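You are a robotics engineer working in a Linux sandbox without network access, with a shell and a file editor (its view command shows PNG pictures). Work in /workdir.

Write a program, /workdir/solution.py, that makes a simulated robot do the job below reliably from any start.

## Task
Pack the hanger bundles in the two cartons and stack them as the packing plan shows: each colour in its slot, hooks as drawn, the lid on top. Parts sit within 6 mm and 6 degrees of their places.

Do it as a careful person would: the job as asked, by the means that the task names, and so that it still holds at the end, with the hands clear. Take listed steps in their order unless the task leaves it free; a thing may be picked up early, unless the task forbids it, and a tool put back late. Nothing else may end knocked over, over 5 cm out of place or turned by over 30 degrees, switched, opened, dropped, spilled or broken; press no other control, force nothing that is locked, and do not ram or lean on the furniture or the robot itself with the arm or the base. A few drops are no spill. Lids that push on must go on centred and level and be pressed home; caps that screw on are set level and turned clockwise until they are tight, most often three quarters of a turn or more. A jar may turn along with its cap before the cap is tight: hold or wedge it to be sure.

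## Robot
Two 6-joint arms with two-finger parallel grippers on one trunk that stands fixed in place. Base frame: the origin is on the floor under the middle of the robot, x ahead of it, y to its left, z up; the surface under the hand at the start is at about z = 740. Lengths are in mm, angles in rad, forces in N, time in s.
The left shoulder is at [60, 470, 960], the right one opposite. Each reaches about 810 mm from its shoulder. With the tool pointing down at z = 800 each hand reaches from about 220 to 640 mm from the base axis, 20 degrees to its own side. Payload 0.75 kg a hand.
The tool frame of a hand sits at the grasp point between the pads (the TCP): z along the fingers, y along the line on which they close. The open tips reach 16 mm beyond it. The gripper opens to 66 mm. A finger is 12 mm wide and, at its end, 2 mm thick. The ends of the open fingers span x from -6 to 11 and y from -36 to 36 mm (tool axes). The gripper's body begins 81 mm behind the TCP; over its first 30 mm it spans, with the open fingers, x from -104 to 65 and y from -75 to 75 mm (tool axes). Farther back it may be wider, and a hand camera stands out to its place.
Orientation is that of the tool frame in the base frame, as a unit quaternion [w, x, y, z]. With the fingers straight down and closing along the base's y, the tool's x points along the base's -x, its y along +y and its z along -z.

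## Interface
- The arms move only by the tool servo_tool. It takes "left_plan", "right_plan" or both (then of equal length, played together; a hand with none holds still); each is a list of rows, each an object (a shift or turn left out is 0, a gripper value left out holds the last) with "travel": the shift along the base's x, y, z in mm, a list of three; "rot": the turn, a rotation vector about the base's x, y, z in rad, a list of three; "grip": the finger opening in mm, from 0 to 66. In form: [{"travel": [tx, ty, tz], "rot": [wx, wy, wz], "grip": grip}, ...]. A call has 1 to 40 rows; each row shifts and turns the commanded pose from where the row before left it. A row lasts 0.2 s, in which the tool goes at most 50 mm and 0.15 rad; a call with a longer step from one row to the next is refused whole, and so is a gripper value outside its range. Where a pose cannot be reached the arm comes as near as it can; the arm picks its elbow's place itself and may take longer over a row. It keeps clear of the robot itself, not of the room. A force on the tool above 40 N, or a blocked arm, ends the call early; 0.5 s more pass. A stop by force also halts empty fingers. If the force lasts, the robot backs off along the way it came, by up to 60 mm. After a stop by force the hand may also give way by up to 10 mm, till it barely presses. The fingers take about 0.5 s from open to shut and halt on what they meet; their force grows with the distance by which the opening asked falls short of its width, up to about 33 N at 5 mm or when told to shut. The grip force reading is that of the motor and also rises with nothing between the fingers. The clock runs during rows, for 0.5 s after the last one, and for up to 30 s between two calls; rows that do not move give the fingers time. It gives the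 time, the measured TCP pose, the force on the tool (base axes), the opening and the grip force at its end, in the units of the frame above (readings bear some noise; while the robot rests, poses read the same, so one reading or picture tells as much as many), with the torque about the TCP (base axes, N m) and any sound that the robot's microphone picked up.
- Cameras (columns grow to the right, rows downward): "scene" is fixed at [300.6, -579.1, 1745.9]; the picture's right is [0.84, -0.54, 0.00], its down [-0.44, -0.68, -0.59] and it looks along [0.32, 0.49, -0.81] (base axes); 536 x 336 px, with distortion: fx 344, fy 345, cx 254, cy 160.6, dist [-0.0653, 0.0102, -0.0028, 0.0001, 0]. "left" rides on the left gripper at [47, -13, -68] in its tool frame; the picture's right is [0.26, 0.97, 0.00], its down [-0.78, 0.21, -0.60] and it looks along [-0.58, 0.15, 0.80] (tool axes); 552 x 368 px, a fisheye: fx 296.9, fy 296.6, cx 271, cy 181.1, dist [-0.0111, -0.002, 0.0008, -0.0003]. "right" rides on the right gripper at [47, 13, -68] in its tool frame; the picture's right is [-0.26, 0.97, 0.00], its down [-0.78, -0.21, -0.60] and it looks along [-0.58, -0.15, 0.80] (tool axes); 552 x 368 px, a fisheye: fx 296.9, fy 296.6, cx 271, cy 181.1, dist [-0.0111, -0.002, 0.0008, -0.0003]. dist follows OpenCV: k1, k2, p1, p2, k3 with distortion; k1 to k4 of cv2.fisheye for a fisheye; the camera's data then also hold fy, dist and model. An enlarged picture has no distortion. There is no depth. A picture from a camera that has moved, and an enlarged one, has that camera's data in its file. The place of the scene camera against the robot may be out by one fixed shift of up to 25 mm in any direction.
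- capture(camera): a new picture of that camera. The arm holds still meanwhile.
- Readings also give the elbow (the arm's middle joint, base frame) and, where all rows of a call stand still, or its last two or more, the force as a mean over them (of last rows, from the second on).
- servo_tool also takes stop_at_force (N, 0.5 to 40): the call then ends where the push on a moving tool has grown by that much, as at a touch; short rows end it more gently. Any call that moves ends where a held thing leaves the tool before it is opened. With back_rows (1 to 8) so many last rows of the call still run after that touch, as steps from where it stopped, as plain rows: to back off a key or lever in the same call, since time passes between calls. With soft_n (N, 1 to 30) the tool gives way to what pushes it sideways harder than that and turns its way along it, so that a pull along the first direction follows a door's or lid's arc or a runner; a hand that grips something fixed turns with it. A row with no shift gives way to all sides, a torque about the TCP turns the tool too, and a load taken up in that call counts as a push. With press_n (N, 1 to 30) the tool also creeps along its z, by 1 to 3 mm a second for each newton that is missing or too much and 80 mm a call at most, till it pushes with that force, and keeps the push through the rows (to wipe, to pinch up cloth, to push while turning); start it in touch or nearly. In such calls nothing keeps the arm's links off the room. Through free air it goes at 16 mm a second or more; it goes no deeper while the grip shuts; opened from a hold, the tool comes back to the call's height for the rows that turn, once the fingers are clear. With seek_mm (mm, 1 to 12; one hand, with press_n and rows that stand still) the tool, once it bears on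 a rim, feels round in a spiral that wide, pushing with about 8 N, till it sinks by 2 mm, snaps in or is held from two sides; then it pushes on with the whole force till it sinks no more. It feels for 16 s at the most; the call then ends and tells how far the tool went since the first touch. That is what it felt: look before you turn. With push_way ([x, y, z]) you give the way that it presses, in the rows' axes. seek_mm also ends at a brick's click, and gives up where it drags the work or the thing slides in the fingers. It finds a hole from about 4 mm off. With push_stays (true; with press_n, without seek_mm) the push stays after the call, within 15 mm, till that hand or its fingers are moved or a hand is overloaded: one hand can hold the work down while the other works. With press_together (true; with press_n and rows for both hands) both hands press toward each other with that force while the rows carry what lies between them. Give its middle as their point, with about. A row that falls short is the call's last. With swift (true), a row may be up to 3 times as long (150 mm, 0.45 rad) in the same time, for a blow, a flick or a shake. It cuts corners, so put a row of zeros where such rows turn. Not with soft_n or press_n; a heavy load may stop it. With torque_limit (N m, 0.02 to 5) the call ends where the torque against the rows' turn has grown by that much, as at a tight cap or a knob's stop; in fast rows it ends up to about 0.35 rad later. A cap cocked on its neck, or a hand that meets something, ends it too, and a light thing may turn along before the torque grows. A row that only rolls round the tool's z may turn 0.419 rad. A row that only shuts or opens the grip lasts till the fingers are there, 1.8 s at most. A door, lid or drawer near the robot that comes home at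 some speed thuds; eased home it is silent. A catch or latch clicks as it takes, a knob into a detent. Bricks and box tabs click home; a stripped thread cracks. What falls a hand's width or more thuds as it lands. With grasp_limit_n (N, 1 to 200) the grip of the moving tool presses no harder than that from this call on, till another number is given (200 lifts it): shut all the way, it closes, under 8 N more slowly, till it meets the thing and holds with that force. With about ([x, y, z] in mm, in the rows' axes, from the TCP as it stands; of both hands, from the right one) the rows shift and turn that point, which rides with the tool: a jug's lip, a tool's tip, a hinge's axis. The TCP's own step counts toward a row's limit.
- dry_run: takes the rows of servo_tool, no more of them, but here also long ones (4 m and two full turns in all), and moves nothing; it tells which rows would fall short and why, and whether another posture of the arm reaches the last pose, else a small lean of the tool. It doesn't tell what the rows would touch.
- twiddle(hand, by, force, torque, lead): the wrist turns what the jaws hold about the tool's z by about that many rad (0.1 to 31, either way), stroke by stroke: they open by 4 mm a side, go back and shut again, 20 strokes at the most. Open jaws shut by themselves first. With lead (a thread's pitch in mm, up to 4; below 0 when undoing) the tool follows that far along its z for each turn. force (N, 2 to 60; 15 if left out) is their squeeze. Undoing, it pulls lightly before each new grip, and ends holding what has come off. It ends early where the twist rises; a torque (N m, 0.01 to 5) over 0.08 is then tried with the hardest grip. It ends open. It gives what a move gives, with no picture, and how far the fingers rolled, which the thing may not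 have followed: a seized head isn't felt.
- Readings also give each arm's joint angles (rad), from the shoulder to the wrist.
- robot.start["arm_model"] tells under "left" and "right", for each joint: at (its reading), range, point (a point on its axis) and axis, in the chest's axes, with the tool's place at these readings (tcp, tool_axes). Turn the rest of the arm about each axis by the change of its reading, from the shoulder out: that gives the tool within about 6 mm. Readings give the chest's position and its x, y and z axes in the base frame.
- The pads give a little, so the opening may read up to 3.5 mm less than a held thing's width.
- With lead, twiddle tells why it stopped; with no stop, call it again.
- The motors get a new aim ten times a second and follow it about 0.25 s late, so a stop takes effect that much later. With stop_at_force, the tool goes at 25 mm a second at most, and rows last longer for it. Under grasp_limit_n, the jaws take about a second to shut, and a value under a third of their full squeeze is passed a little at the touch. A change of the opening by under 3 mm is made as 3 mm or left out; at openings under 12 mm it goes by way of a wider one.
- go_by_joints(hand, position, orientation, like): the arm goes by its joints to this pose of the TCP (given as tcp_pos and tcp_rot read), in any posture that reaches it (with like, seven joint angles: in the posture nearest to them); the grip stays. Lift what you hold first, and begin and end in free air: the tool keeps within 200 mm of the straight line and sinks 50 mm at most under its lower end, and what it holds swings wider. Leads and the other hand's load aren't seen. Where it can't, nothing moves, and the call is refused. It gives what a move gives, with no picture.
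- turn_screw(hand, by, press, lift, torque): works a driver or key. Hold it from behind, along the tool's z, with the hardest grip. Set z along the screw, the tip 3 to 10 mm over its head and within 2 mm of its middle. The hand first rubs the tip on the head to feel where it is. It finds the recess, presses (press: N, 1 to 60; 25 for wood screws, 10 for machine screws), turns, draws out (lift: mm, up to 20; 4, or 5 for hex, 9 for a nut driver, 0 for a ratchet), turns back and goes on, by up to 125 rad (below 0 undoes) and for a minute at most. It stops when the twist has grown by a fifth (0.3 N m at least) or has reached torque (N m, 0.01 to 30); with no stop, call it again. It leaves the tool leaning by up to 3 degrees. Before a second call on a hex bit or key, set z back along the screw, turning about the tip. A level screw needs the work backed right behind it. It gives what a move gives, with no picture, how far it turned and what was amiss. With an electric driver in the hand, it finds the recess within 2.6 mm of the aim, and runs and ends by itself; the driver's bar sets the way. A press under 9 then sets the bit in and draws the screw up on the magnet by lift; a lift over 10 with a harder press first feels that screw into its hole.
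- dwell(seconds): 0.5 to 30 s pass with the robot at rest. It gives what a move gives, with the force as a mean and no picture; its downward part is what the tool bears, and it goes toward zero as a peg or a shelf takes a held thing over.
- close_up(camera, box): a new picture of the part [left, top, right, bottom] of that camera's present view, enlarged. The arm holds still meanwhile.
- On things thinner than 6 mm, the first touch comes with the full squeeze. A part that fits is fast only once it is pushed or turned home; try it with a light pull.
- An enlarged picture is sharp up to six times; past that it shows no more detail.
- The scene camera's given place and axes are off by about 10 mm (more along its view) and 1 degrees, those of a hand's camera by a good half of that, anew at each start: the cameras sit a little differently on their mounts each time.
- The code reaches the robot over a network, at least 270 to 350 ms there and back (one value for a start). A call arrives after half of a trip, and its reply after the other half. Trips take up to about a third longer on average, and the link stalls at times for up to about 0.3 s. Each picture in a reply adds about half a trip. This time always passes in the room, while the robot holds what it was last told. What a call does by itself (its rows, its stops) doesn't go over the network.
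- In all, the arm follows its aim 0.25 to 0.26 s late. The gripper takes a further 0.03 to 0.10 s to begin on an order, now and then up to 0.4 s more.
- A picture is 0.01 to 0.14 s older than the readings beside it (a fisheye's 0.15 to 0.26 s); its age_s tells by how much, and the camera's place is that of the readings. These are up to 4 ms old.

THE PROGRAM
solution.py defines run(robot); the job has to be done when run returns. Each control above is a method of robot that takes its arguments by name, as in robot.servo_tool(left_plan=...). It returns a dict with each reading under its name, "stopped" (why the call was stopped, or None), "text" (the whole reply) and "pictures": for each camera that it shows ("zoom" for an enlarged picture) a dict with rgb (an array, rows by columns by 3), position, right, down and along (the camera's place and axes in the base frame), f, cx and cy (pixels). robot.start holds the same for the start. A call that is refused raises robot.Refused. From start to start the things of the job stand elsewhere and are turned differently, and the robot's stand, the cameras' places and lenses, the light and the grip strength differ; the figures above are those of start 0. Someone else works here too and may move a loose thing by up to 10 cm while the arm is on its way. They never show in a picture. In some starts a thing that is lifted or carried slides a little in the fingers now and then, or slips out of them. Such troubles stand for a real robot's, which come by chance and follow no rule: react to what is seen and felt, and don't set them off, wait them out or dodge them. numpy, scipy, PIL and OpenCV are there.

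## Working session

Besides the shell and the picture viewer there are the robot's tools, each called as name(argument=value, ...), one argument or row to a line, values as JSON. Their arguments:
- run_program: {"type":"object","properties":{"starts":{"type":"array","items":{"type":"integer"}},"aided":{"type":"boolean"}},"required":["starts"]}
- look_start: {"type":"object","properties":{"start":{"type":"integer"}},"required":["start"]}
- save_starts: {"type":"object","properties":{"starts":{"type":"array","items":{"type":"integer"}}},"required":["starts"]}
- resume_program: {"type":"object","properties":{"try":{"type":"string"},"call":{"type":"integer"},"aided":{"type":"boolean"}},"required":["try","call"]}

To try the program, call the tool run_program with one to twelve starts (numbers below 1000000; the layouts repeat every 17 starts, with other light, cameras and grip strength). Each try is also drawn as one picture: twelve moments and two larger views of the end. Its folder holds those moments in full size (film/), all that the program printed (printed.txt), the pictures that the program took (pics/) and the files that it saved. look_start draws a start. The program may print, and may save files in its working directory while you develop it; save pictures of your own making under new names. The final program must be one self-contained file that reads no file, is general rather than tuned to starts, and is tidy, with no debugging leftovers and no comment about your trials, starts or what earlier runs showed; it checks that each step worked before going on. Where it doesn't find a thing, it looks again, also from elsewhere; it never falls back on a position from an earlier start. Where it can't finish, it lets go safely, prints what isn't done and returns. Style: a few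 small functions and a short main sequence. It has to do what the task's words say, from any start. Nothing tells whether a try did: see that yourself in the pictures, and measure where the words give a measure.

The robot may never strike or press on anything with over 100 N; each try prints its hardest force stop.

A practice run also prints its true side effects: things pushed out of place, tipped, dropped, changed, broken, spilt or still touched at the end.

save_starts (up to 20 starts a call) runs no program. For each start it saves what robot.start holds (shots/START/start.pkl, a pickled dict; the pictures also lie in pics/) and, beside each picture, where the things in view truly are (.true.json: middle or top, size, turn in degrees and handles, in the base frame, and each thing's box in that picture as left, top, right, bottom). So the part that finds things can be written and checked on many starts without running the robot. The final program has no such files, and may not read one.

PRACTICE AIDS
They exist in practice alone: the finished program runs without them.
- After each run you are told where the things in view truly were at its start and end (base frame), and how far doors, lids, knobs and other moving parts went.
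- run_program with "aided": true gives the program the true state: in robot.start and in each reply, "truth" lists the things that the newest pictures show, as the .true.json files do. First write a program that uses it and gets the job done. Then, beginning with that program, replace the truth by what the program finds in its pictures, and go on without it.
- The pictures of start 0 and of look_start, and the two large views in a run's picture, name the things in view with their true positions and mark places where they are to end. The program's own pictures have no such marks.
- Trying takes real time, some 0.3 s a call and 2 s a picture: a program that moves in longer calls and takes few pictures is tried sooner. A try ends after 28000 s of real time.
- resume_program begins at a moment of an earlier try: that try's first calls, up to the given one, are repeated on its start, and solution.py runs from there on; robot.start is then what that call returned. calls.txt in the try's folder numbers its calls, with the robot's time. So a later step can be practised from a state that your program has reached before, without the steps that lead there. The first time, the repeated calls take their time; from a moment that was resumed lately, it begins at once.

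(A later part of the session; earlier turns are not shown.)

```bash
cd /workdir && ls && wc -l src/*.py && cat build.py && cat src/65_reading.py
```

```text
__pycache__
base_dev.py
build.py
core.py
core26.py
dbg.py
dev.py
devlog.py
ds.py
e1.py
e2.py
e3.py
e4.py
e5.py
e6.py
e7.py
e8.py
finger.pkl
fit0.py
hb.py
hw.py
lay.py
lg.sh
montage.py
o1.txt
o2.txt
offline.py
ov.py
pics
rec.py
replay.py
runs
shots
show.py
solution.py
src
src_ctx10
src_ctx3
src_ctx4
src_ctx5
src_ctx6
src_ctx7
src_ctx8
src_ctx9
start0
sub.py
t1.py
t10.py
t11.py
t12.py
t13.py
t14.py
t15.py
t16.py
t17.py
t18.py
t19.py
t2.py
t20.py
t21.py
t22.py
t23.py
t24.py
t25.py
t26.py
t27.py
t28.py
t29.py
t3.py
t30.py
t31.py
t32.py
t33.py
t34.py
t35.py
t36.py
t37.py
t38.py
t39.py
t4.py
t40.py
t41.py
t42.py
t43.py
t44.py
t45.py
t46.py
t47.py
t48.py
t49.py
t5.py
t50.py
t51.py
t52.py
t53.py
t54.py
t55.py
t56.py
t57.py
t58.py
t59.py
t6.py
t60.py
t61.py
t62.py
t63.py
t64.py
t65.py
t66.py
t67.py
t68.py
t69.py
t7.py
t70.py
t71.py
t72.py
t73.py
t74.py
t75.py
t76.py
t77.py
t78.py
t79.py
t8.py
t80.py
t81.py
t82.py
t83.py
t84.py
t85.py
t86.py
t87.py
t88.py
t89.py
t9.py
t90.py
t91.py
t92.py
t93.py
v
  144 src/10_geometry.py
  172 src/20_arm.py
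  158 src/30_shapes.py
  163 src/40_vision.py
  104 src/50_survey.py
   59 src/55_finding.py
  268 src/60_planning.py
   66 src/65_reading.py
  293 src/70_scene.py
  270 src/80_job.py
 1697 total
import sys,glob
parts=sorted(glob.glob('/workdir/src/[0-9]*.py'))
s=''.join(open(p).read() for p in parts)
open('/workdir/core.py','w').write(s)
for t in sys.argv[1:]: s+='\n\n'+open(t).read()
open('/workdir/solution.py','w').write(s)


# ------------------------------------------------------------------- reading

ARC = pose(0, 0, 84.5) @ move(RY, -35 * DEG)  # where a hook's closed side joins its neck


class Mark:
    """Points on a thing whose colours are votes on a question."""

    def __init__(self, thing, points, question=None, meanings=None, avoid=(), behind=(), near=900, slant=0):
        self.thing, self.points, self.question, self.meanings, self.near = thing, points, question, meanings, near
        self.avoid, self.behind, self.slant = np.reshape(avoid, (-1, 4, 4)), np.reshape(behind, (-1, 4, 4)), slant

    def centre(self):
        return apply(self.thing.pose(), self.points).mean(0)

    def plain(self, camera, screens):
        """Those of the points, in a camera's frame, that are near, not seen edge-on, and not hidden or mimicked."""
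        T = inv(camera) @ self.thing.pose()
        points = apply(T, self.points)
        facing = abs(points @ T[:3, Y]) >= self.slant * norm(points)
        points = points[np.isnan(hits(points, T @ self.avoid)).all(0) & (norm(points) < self.near) & facing]
        if len(self.behind):
            points = points[(hits(points, T @ self.behind) < 0).any(0)]
        return points[~(hits(points, inv(camera) @ screens) > 2).any(0)] if len(points) else points


def band_marks(carton, other):
    """On which side a carton has its band, and which carton has the yellow one."""
    for turn in TURNS:
        points = apply(move(RZ, turn), grid(range(-110, 111, 20), -91, (80, 95)))
        yield Mark(carton, points, carton, {'yellow': turn, 'green': turn, 'gold': np.pi - turn})
        yield Mark(carton, points, 'yellow', {'yellow': carton, 'green': other})


def plan_marks(card):
    """The band and the seven colours of each tier, and which way the hooks are drawn."""
    rows = 36 + 30.2 * np.arange(7)[::-1]
    for tier, x in enumerate((-158, -9.5)):
        strip = grid(x + np.array([-39, -36, 88, 91]), 0, (16, 20, 24, 28))
        yield Mark(card, apply(CARD_LEAN, strip), ('band', tier), {c: c for c in ('yellow', 'green')})
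        for slot, z in enumerate(rows):
            drawing = grid(x + np.arange(-15, 16, 5), 0, (z + 4, z + 7))
            yield Mark(card, apply(CARD_LEAN, drawing), (tier, slot), {c: c for c in COLOURS})
        for turn in TURNS:
            hooks = grid(x + np.cos(turn) * np.array([2.8, 4]), 0, rows + 17.3)
            yield Mark(card, apply(CARD_LEAN, hooks), 'hooks', dict.fromkeys(('blue', 'pink', 'gold'), turn), near=410)


def hook_marks(rack, bundles):
    """On which side each hook is closed: there its colour shows, on the open side what lies behind."""
    sides = [(bundle, turn, bundle.offset @ move(RZ, turn) @ ARC) for bundle in bundles for turn in TURNS]
    for bundle, turn, T in sides:
        avoid = [other @ box((0, 22), (-10, 10), (-4.5, 4.5)) for _, _, other in sides if other is not T]
        avoid += [b.offset @ grown(part, 1.2) for b in bundles if b.colour == bundle.colour for part in BUNDLE.boxes]
        behind = [b.offset @ grown(part, -1) for b in bundles if b.colour != 'white' for part in BUNDLE.boxes]
        meanings = {colour: turn if colour == bundle.colour else np.pi - turn for colour in COLOURS}
        yield Mark(rack, apply(T, grid((8, 11, 14, 17), (-6, -3, 0, 3, 6), 0)), bundle, meanings, avoid,
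                   behind if bundle.colour == 'white' else (), 450)


def leader(votes, lead=12):
    """The answer that has a clear lead, or None."""
    (first, most), (_, second) = (votes.most_common(2) + [(None, 0)] * 2)[:2]
    return first if most >= lead + 1.5 * second else None
```

```bash
cd /workdir && cat src/70_scene.py && cat src/30_shapes.py
```

```text
# --------------------------------------------------------------------- scene

SURENESS = {'blue': 1, 'pink': 1, None: .8, 'gold': .6, 'white': .3}  # card looks golden and the table white
AREAS = [grid((230, 950), ys, (TABLE, 900)) for ys in ((-620, 150), (-150, 620))]
JUST_FOUND = spread(50, 50, .4, .05, .05, 12)
RESTING = spread(1.5, 1.5, .4, .1, .1, .5)
JUST_PUT = spread(3, 3, 3, 1.3, 1.3, 1.2)
LOST = 3  # views in a row that must miss a thing before its place is given up


class Eyes(Planner):
    """Moves the cameras and keeps the known things and the calibration up to date from each picture."""

    def __init__(self, robot):
        super().__init__([Arm(robot, name) for name in ('left', 'right')])
        self.robot, self.camera = robot, SceneCamera(robot.start['pictures']['scene'])
        self.overview = View(robot.start['pictures']['scene'], self.camera)
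        self.survey, self.marks, self.votes = Survey(self.arms + [self.camera]), [], defaultdict(Counter)

    def travel(self, arm, T, load=None, **options):
        goal = arm.solve(T)
        held = (load.shape, load.offset) if load else ()
        path = route(arm, arm.q, goal, self.obstacles(arm, load), *held, rounds=5) if within_reach(goal, 2 * DEG) else None
        if path is None:
            raise Trouble(f'no way for the {arm.name} arm')
        arm.follow(path, **options)

    def park(self, *arms):
        for arm in arms:
            T = pointing(270, 540 * arm.side, 1100, 0)
            if norm((arm.tool() - T)[:3, 3]) > 30:
                self.travel(arm, T, grip=66)

    def aim(self, arm, point, distance, marks=()):
        """Bring a hand's camera to a new view of a point that shows much of the marks; False if there is none."""
        around, spin = RANDOM.uniform(-np.pi, np.pi, (2, 4000))
        cameras = (pose(*point, around) @ move(RY, np.arccos(RANDOM.uniform(.35, 1, 4000)))
                   @ move(Z, distance * RANDOM.uniform(.8, 1.2, 4000)) @ move(RX, np.pi) @ move(RZ, spin) @ move(RX, -.17))
        q = arm.solve(cameras @ inv(arm.mount()))
        costs = strain(q) + abs(norm((q - arm.q) * JOINT_MM) - 350) / 500
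        best = np.argsort(costs)[:min(200, np.isfinite(costs).sum())]
        best = best[gaps(np.hstack(body_points(arm, q[best])), self.obstacles(arm)).min(-1, initial=999) > 50][:80]
        screens = self.screens(arm)
        for i in sorted(best, key=lambda i: costs[i] - sum(len(m.plain(cameras[i], screens)) ** .5 for m in marks))[:3]:
            path = route(arm, arm.q, q[i], self.obstacles(arm))
            if path is not None:
                arm.follow(path, grip=66, rest=1)
                return True
        return False

    def screens(self, eye, *without):
        """Boxes that may hide things from an eye."""
        return np.vstack([arm.boxes() for arm in self.arms if arm is not eye] + [
            thing.pose() @ thing.shape.boxes for thing in self.things if thing not in without])

    def look(self, arm):
        view = View(self.robot.capture(camera=arm.name)['pictures'][arm.name], arm)
        if arm.width > 60:
            sight_fingers(self.survey, view)
        view.cover_fingers()
        return view

    def zoom(self, points):
        pixels = self.overview.project(apply(inv(self.overview.pose()), points))
        size = np.array(self.overview.covered.shape[::-1]) - 1
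        corners = [*np.clip(pixels.min(0) - 6, 0, size - 40), *np.clip(pixels.max(0) + 6, 40, size)]
        reply = self.robot.close_up(camera='scene', box=[float(value) for value in corners])
        return View(reply['pictures']['zoom'], self.camera)

    def study(self, view):
        for thing in self.things:
            too_near = thing.shape is BUNDLE and norm(thing.centre() - view.pose()[:3, 3]) < 160
            if isinstance(thing.base, Place) and not too_near and (thing.shape is not RACK or self.marks):
                self.sight(view, thing)
        return view

    def sight(self, view, thing, narrow=1, sure=0):
        """Look for a thing where it is expected and, if it is there, learn from it."""
        parts = [part for part in self.things if part.base is thing and thing.shape is RACK]
        shape = joined([part.model(part.offset) for part in [thing] + parts])
        guess, cov = self.survey.expect(view, thing.base)
        cov = cov * narrow + RESTING * (thing.shape is RACK) + inv(thing.base.doubt) * (thing.shape is BUNDLE) / 2
        fit = Fit(view, shape, guess, cov, inv(view.pose()) @ grown(self.screens(view.eye, thing, *parts), 1.5))
        if fit.share < thing.shape.trust + sure or fit.count < 25 + 700 * sure:
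            thing.misses += len(fit.edges) > 80 and fit.share < .6 * thing.shape.trust
            if len(fit.edges) > 80 and thing.base not in self.survey.spans:
                thing.base.doubt = thing.base.doubt / 3  # search more widely next time
            return False
        self.survey.add(fit, thing.base)
        thing.misses = 0
        self.read(view, thing, view.pose() @ fit.pose @ thing.offset)
        return True

    def read(self, view, thing, T):
        """Count the votes of the marks on a thing that the view shows at that pose."""
        camera, screens = thing.pose() @ inv(T) @ view.pose(), self.screens(view.eye)
        for mark in self.marks:
            if mark.thing is thing:
                tints = view.tints(mark.plain(camera, screens))
                self.votes[mark.question].update(mark.meanings[tint] for tint in tints if tint in mark.meanings)

    def views(self, arm, things):
        """Pictures of things: from an arm as it stands, from the scene camera, and from the other arm."""
        points = np.vstack([surface(thing.pose() @ thing.shape.hull, 400) for thing in things])
        marks = [Mark(thing, thing.shape.edges[::6, :3], slant=.45 * (thing.shape is BUNDLE)) for thing in things]
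        small = things[0].shape is BUNDLE
        yield self.look(arm)
        for i in range(5):
            if i == 3 * small:
                yield self.zoom(points)
            elif self.aim(arm.other, *((things[0].centre(), 280) if small else (points.mean(0), 400)), marks):
                yield self.look(arm.other)

    def measure(self, arm, precision, *things):
        """Locate things anew, in the hand or at rest, to about that many mm."""
        holds = {thing: thing.offset for thing in things if thing.base is arm}
        for thing in things:
            thing.misses = 0
            if thing in holds:
                thing.rest_on(Place(thing.pose(), carried(inv(thing.offset), thing.shape.give)), thing.pose())
            elif thing.base in self.survey.spans:
                thing.base = thing.base.again(RESTING)
        try:
            for view in self.views(arm, things):
                for thing, hold in holds.items():
                    thing.offset = inv(thing.base.first) @ arm.pose() @ hold  # a resting arm creeps
                self.study(view)
                vague = {thing: self.survey.vagueness(thing.base, thing.shape.feet) / precision for thing in things}
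                if max(vague.values()) < 1 or any(thing.misses >= LOST for thing in things):
                    break
        finally:
            for thing in holds:
                self.survey.forget(thing.base)
                thing.rest_on(arm, thing.pose())
        self.park(arm.other)
        for thing in things:
            if thing.misses >= LOST or vague[thing] > 1.6:
                thing.misses = LOST
                raise Trouble(f'the {thing.name} is not seen where it should be')


class Scene(Eyes):
    """Finds the things and reads the plan."""

    def __init__(self, robot):
        super().__init__(robot)
        self.cartons, self.racks = ([Thing(name, shape) for _ in range(2)] for name, shape in (('carton', CARTON), ('rack', RACK)))
        self.lid, self.card = Thing('lid', LID), Thing('packing plan', CARD)
        self.stock = [*self.cartons, self.lid, self.card, *self.racks]
        self.missing, self.views_taken = list(self.stock), Counter()
        self.marks = [*band_marks(*self.cartons), *band_marks(*self.cartons[::-1]), *plan_marks(self.card)]

    def take_stock(self):
        """The carton of each tier with its colours from the back to the band."""
        for _ in range(3):
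            self.explore()
            answers = {question: leader(votes) for question, votes in self.votes.items()}
            plan = [[answers[tier, slot] for slot in range(7)] for tier in range(2)]
            if sorted(plan[0] + plan[1]) == sorted(bundle.colour for bundle in self.bundles()):
                break
            for rack in self.racks:
                self.lose(rack)
        else:
            raise Trouble('the bundles do not match the plan')
        for thing in self.cartons + self.bundles():
            thing.offset = thing.offset @ move(RZ, answers[thing] + answers['hooks'] * (thing.shape is BUNDLE))
        corners = surface(self.hulls()[len(FIXED):], 400)[:, :2]
        self.table, self.marks = np.array([corners.min(0), corners.max(0)]), []
        self.cartons.sort(key=lambda carton: (carton is answers['yellow']) != (answers['band', 0] == 'yellow'))
        for carton, name in zip(self.cartons, ('lower carton', 'upper carton')):
            carton.name = name
        return plan

    def bundles(self):
        return [thing for thing in self.stock if thing.shape is BUNDLE]

    def explore(self):
        """Look around until all things are found and read and the arms are calibrated."""
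        for attempt in range(6):
            self.drop_missed()
            for thing in {mark.thing for mark in self.unread() if attempt in (2, 4)}:
                self.lose(thing)
            if self.missing:
                self.park(*self.arms)
                for area in AREAS:
                    self.discover(self.zoom(area))
            for arm in self.arms:
                for _ in range(14):
                    if wishes := self.wishes(arm):
                        self.park(arm.other)
                        self.inspect(arm, *wishes[RANDOM.integers(len(wishes))])
            if not self.missing and not self.unread():
                return
        raise Trouble(f'cannot make out the {(self.missing or [self.unread()[0].thing])[0].name}')

    def unread(self):
        return [mark for mark in self.marks if mark.thing in self.things and leader(self.votes[mark.question]) is None]

    def wishes(self, arm):
        """Points on an arm's side that its camera should see, with the distance and the marks there."""
        wishes, unread = [], self.unread()
        if self.views_taken[arm] < 10:
            wishes += [(thing.centre(), 400) for thing in self.things if thing.shape in (CARTON, LID)]
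        if self.views_taken[arm] >= 4:
            wishes += [(mark.centre(), 210 if mark.thing.shape is RACK else 350, [m for m in unread if m.thing is mark.thing])
                       for mark in unread]
        for thing in self.missing * 2:
            anywhere = RANDOM.uniform([300, 0, 800], [850, 450, 800]) * [1, arm.side, 1]
            wishes.append((thing.centre() if thing.base else anywhere, 420))
        return [wish for wish in wishes if wish[0][1] * arm.side > -170]

    def inspect(self, arm, *wish):
        if self.aim(arm, *wish):
            self.discover(self.look(arm))
            self.views_taken[arm] += 1
            self.drop_missed()
        if self.missing:
            self.discover(self.zoom(AREAS[RANDOM.integers(2)]))

    def drop_missed(self):
        for thing in self.things:
            if thing.misses >= LOST:
                self.lose(thing)

    def lose(self, thing):
        self.missing.append(thing)
        if self.marks:
            self.survey.forget(thing.base)
            thing.base = None
        if thing.shape is RACK:
            self.stock = [other for other in self.stock if other.base is not thing]
            self.marks = [mark for mark in self.marks if mark.thing is not thing]
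        elif thing.shape is CARTON:
            self.votes[thing], self.votes['yellow'] = Counter(), Counter()

    def discover(self, view):
        self.study(view)
        search = Search(view) if self.missing else None
        for thing in self.missing:
            if thing.shape is BUNDLE:
                self.find_in_rack(view, thing)
                continue
            others = np.array([other.pose() for other in self.things] + [pose()])
            height = NESTED * any(other.base is thing and other.shape is CARTON for other in self.stock)
            places = search.racks() if thing.shape is RACK else search.places(thing.shape, height)
            free = (T for T in places if norm((T - others)[:, :2, 3]).min() > 150)
            any(self.try_place(view, thing, T) for T in islice(free, 3))

    def find_in_rack(self, view, bundle):
        """Take a lost bundle to be in the nearest free slot that shows its colour."""
        for slot in sorted(self.stops(bundle), key=lambda slot: norm(log(inv(bundle.pose()) @ slot.poses()[0]) * [1, 1, 0, 0, 0, 50])):
            if leader(self.colours(view, slot.base, slot.rest), 5) == bundle.colour:
                bundle.base, bundle.offset, bundle.misses = slot.base, slot.rest, 0
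                self.missing = [other for other in self.missing if other is not bundle]
                return

    def confirm(self, arm, bundle):
        """Look until a bundle's colour shows in its slot."""
        for _ in range(8):
            if leader(self.colours(self.look(arm), bundle), 2) == bundle.colour:
                return
            self.aim(arm, bundle.centre(), 260, [Mark(bundle, CREST)])
        bundle.misses = LOST
        raise Trouble(f'the {bundle.name} is not in its slot')

    def try_place(self, view, thing, T):
        """Take a missing thing to stand at a pose, if the view bears that out."""
        before = thing.base, thing.offset, self.stock, self.missing
        if thing.base and thing.shape is not CARD and np.cos(yaw_of(T) - yaw_of(thing.pose())) < 0:
            T = T @ move(RZ, np.pi)
        thing.base, thing.offset = Place(T, JUST_FOUND), np.eye(4)
        self.missing = [other for other in self.missing if other is not thing]
        bundles = self.bundles_in(view, thing) if thing.shape is RACK else []
        self.stock = self.stock + bundles
        if len(bundles) == 7 * (thing.shape is RACK) and self.sight(view, thing, .04, .1):
            self.marks += hook_marks(thing, bundles)
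            return True
        thing.base, thing.offset, self.stock, self.missing = before
        return False

    def bundles_in(self, view, rack):
        """Centre a rack on the seven slots in a row that most surely show bundles, and give these."""
        row = [leader(self.colours(view, rack, pose(0, k * RACK_PITCH, RACK_FLOOR)), 5) for k in range(-5, 6)]
        first = np.convolve([SURENESS.get(colour, 0) for colour in row], np.ones(7), 'valid').argmax()
        rack.base = Place(rack.pose() @ move(Y, (first - 2) * RACK_PITCH), JUST_FOUND)
        return [Thing(f'{colour} bundle', BUNDLE, rack, slot, str(colour))
                for slot, colour in zip(RACK_SLOTS, row[first:]) if colour in COLOURS]

    def colours(self, view, thing, T=np.eye(4)):
        """The colours that a view shows along the top of a bundle at that pose on a thing."""
        return Counter(view.tints(Mark(thing, apply(T, CREST), near=np.inf).plain(view.pose(), self.screens(view.eye))))


# -------------------------------------------------------------------- shapes

TABLE, TURNS = 740, (0, np.pi)
ORANGE, WARM, LIGHT, BLUE, PINK, YELLOW, GOLD, WHITE, OWN = range(9)  # picture channels
COLOURS = {'blue': BLUE, 'pink': PINK, 'gold': GOLD, 'white': WHITE}
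TINTS = {'blue': (.43, .06, -.2), 'pink': (-.24, .33, -.05), 'gold': (-.41, -.16, .34), 'white': (-.07, -.05, .06),
         'yellow': (-.68, -.31, .65), 'green': (.06, -.72, .32)}  # in the channels BLUE, PINK and YELLOW
CARTON_HIGH, NESTED, LID_SEAT = 152, 144, 130  # heights over a carton's foot
FLOOR, TOOTH_TIPS, SLOT_PITCH = 13, 66, 24.4
RACK_FLOOR, RACK_TIPS, RACK_PITCH = 4, 52, 29
RACK_SLOTS = pose(0, np.arange(-3, 4) * RACK_PITCH, RACK_FLOOR)
CARD_LEAN = move(RX, -30 * DEG)
FINGER = np.array([  # z, least x, most x, inner y, outer y of a shut finger
    (16, -1.5, 8.35, 0, 2), (-20, -14.4, 15.7, 3.6, 17.6), (-34, -21, 23, 3.6, 24),
    (-50, -23, 25, 3.6, 29), (-81, -22, 22, 3.6, 29)])


def edge(a, b, inward, channel, bloom=.35, step=6, trim=3, radius=0):
    """Points on a straight edge: place, direction, the side that is higher in a channel, bloom in px, radius."""
    a, b = np.array(a, float), np.array(b, float)
    along = (b - a) / norm(b - a)
    points = np.linspace(a + trim * along, b - trim * along, max(2, int(norm(b - a) / step)))
    return np.c_[points, np.tile([*along, *inward, channel, bloom, radius], (len(points), 1))]


def outline(half, wide, z, inward, channel, *style):
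    """The four edges of a level rectangle; inward gives (towards the middle, up)."""
    edges = []
    for s in (-1, 1):
        edges.append(edge((-half, s * wide, z), (half, s * wide, z), (0, -s * inward[0], inward[1]), channel, *style))
        edges.append(edge((s * half, -wide, z), (s * half, wide, z), (-s * inward[0], 0, inward[1]), channel, *style))
    return edges


def pointing(x, y, z, heading, tilt=0, roll=0):
    """A tool pose that points down, tilted towards a heading; angles in degrees."""
    return pose(x, y, z, heading * DEG) @ move(RY, -tilt * DEG) @ move(RX, roll * DEG) @ np.diag([-1, 1, -1, 1])


def pinch(x, y, z, heading, tilt, depth, roll=0):
    """The tool pose at which the fingertips are that deep beyond a point."""
    return pointing(x, y, z, heading, tilt, roll) @ pose(-3.4, 0, depth - 16)


class Shape:
    """Edges to look for in pictures, boxes that hide them, and a hull to keep clear of."""

    def __init__(self, edges, boxes=(), hull=(), colours=-1, trust=.62):
        self.trust = trust  # the share of the edges that a view must show
        self.edges, self.boxes, self.hull = np.vstack(edges), np.reshape(boxes, (-1, 4, 4)), np.reshape(hull, (-1, 4, 4))
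        self.colours = np.broadcast_to(colours, len(self.boxes))

    def placed(self, T, colour=LIGHT):
        """The shape in a parent frame, with its own colour known."""
        edges = self.edges.copy()
        edges[:, :9] = (edges[:, :9].reshape(-1, 3) @ T[:3, :3].T).reshape(-1, 9)
        edges[:, :3] += T[:3, 3]
        edges[edges[:, 9] == OWN, 9] = colour
        return Shape([edges], T @ self.boxes, T @ self.hull, np.where(self.colours == OWN, colour, self.colours))

    def held_by(self, grasps, thick, openings, back, feet, give, droop):
        """Add (tool pose, effort) pairs, the width when held, the openings on the way in, at the end of it and
        to let go, the run-up, the points that must go in first, and how it gives (tool axes) and droops in the grip."""
        self.grasps, self.effort = (np.array(column) for column in zip(*grasps))
        self.squared, self.thick, self.back, self.give = self.grasps, thick, move(Z, -back), give
        self.wide, self.snug, self.loose = openings
        self.points, self.feet = surface(self.hull, 26), grid(*[(-half, half) for half in feet], 0)
        self.points[self.points[:, 2] < 1, 2] = -droop
        return self


def joined(shapes):
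    return Shape([s.edges for s in shapes], np.vstack([s.boxes for s in shapes]), (), np.hstack([s.colours for s in shapes]))


def carton_shape():
    a, b, h, wall = 137.5, 90.65, CARTON_HIGH, 2.8
    edges = outline(a, b, h, (1, 0), ORANGE, .9) + outline(a - wall, b - wall, h, (-1, 0), ORANGE, .8)
    edges += outline(a, b, 7.5, (0, 1), WARM)
    edges += [edge((s * a, t * b, 7.5), (s * a, t * b, h), (-s, -t, 0), WARM, step=10) for s in (-1, 1) for t in (-1, 1)]
    boxes = [box((-a, a), (s * b, s * (b - wall)), (7.5, h)) for s in (-1, 1)]
    boxes += [box((s * a, s * (a - wall)), (-b, b), (7.5, h)) for s in (-1, 1)]
    grasps = [(pose(yaw=side * np.pi / 2) @ pinch(along, out - 1, h, heading, tilt, 32), (tilt / 35) ** 2 + abs(along) / 35)
              for side, (half, out) in enumerate([(a, b), (b, a)] * 2) for along in (0, half - 48, 48 - half)
              for heading in (0, 180) for tilt in (0, 18, 32, 45, 55)]
    shape = Shape(edges, boxes + [box((-a, a), (-b, b), (7.5, FLOOR))], box((-139, 139), (-92, 92), (0, h)), WARM)
    return shape.held_by(grasps, 4.3, (30, 30, 26), 65, (a, b), spread(2, .8, 2.5, 2, 2.5, .8), 18)


def lid_shape():
    a, b, h = 145, 98, 25.3
    boxes = [box((-a, a), (-b, b), (0, h)), box((-50, 50), (-7, 7), (h, 50))]
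    rolls = (0, 10, -10, 18, -18, 25, -25)
    grasps = [(pinch(0, 0, 50, heading, tilt, 16, roll), (tilt / 40) ** 2 + (roll / 12) ** 2)
              for heading in (0, 180) for tilt in (0, 20, 35, 47) for roll in rolls]
    edges = outline(a, b, h, (1, 0), ORANGE, .1, 4)
    shadow = box((-a, a), (-b, b), (-30, 0))
    shape = Shape(edges, boxes + [shadow], boxes)
    shape.held_by(grasps, 14, (36, 36, 33), 50, (a, b), spread(2, 1, 2.5, 7, 2.5, 1), 10)
    shape.squared = shape.grasps[::len(rolls)].repeat(len(rolls), 0)  # the handle may square up with the pads
    return shape


def bundle_shape():
    half = [(0, 74), (12.7, 65.4), (120.5, 23.3), (126, 15.8), (124.5, 8), (117, 4.2)]
    loop = half + [(-x, z) for x, z in half[::-1]] + [(0, 84.5)]
    hook = [(18.7 * np.cos(a), 106.2 + 18.7 * np.sin(a)) for a in np.linspace(195, -15, 8) * DEG]
    edges, boxes = [], []
    for line in (loop, hook):
        for (x0, z0), (x1, z1) in zip(line, line[1:]):
            T, length = pose(x0, 0, z0) @ move(RY, np.arctan2(z0 - z1, x1 - x0)), np.hypot(x1 - x0, z1 - z0)
            wires = [edge((0, 5.7 * s + .6 * t, t), (length, 5.7 * s + .6 * t, t), (0, -s, -t), OWN, 0, 6, 2, 2.2)
                     for s in (-1, 1) for t in (-1, 1)]
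            edges.append(Shape(wires).placed(T, OWN).edges)
            boxes.append(T @ box((-.5, length + .5), (-7.9, 7.9), (-3.2, 3.2)))
    for x, z, radius, way in ((0, 106.2, 22, 1), (0, 106.2, 22, -1), (116.8, 14.7, 12.5, -1), (-116.8, 14.7, 12.5, 1)):
        edges.append(edge((x, -8, z), (x, 8, z), (way, 0, 0), OWN, 0, 3, 1.2, radius))
    hull = [box((-130, 130), (-8.5, 8.5), (0, 66)), box((-26, 26), (-8.5, 8.5), (66, 127))]
    grasps = [(pinch(0, 0, 105, heading, tilt, 2), (tilt / 35) ** 2 + (tilt / 48) ** 8)
              for heading in (0, 180) for tilt in (0, 10, 20, 28, 35, 41, 46, 51, 56, 61)]
    shape = Shape(edges, boxes, hull, OWN, .35)
    return shape.held_by(grasps, 14.5, (27, 20, 22), 60, (78, 0), spread(2.5, .4, 3.5, 3, 5, .8), 0)


def rack_shape():
    teeth = [box((x - 6, x + 6), (y - 2, y + 2), (0, RACK_TIPS)) for x in (-78, 78) for y in (np.arange(8) - 3.5) * RACK_PITCH]
    return Shape([np.zeros((0, 12))], teeth, box((-92, 92), (-112, 112), (0, RACK_TIPS)), trust=.33)


def card_shape():
    def rectangle(left, right, low, high, s):
        return [edge((x, 0, low), (x, 0, high), (t * s, 0, 0), WHITE, 0, 9) for x, t in ((left, 1), (right, -1))] + [
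            edge((left, 0, z), (right, 0, z), (0, 0, t * s), WHITE, 0, 9) for z, t in ((low, 1), (high, -1))]

    edges = rectangle(-211, 211, 0, 303, 1) + rectangle(-202, -62.5, 10, 249, -1) + rectangle(-53.5, 86, 10, 249, -1)
    edges += rectangle(103, 196, 32, 98, -1) + rectangle(103, 196, 110, 176, -1)
    sheet = Shape(edges, box((-211, 211), (0, 2), (0, 303)), box((-215, 215), (-2, 110), (0, 305)))
    return sheet.placed(CARD_LEAN)


def fingers_shape(width):
    edges = []
    for s in (-1, 1):
        (z0, lo0, hi0, in0, out0), (z1, lo1, hi1, in1, out1) = FINGER[:2] + np.array([0, 0, 0, 1, 1]) * width / 2
        edges.append(edge((hi0, s * out0, z0), (hi1, s * out1, z1), (1, s, 0), LIGHT, 0, 2))
        edges.append(edge((lo0, s * in0, z0), (lo1, s * in1, z1), (-1, -s, 0), LIGHT, 0, 2))
        edges.append(edge((lo0, s * in0, z0), (hi0, s * in0, z0), (0, -s, 1), LIGHT, 0, 1, 1.5))
    return Shape(edges)


def finger_corners(width, s):
    return np.array([[(x, s * (y + width / 2), z) for x in (lo, hi) for y in (inner, outer)]
                     for z, lo, hi, inner, outer in FINGER])


CARTON, LID, BUNDLE, RACK, CARD = carton_shape(), lid_shape(), bundle_shape(), rack_shape(), card_shape()
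```

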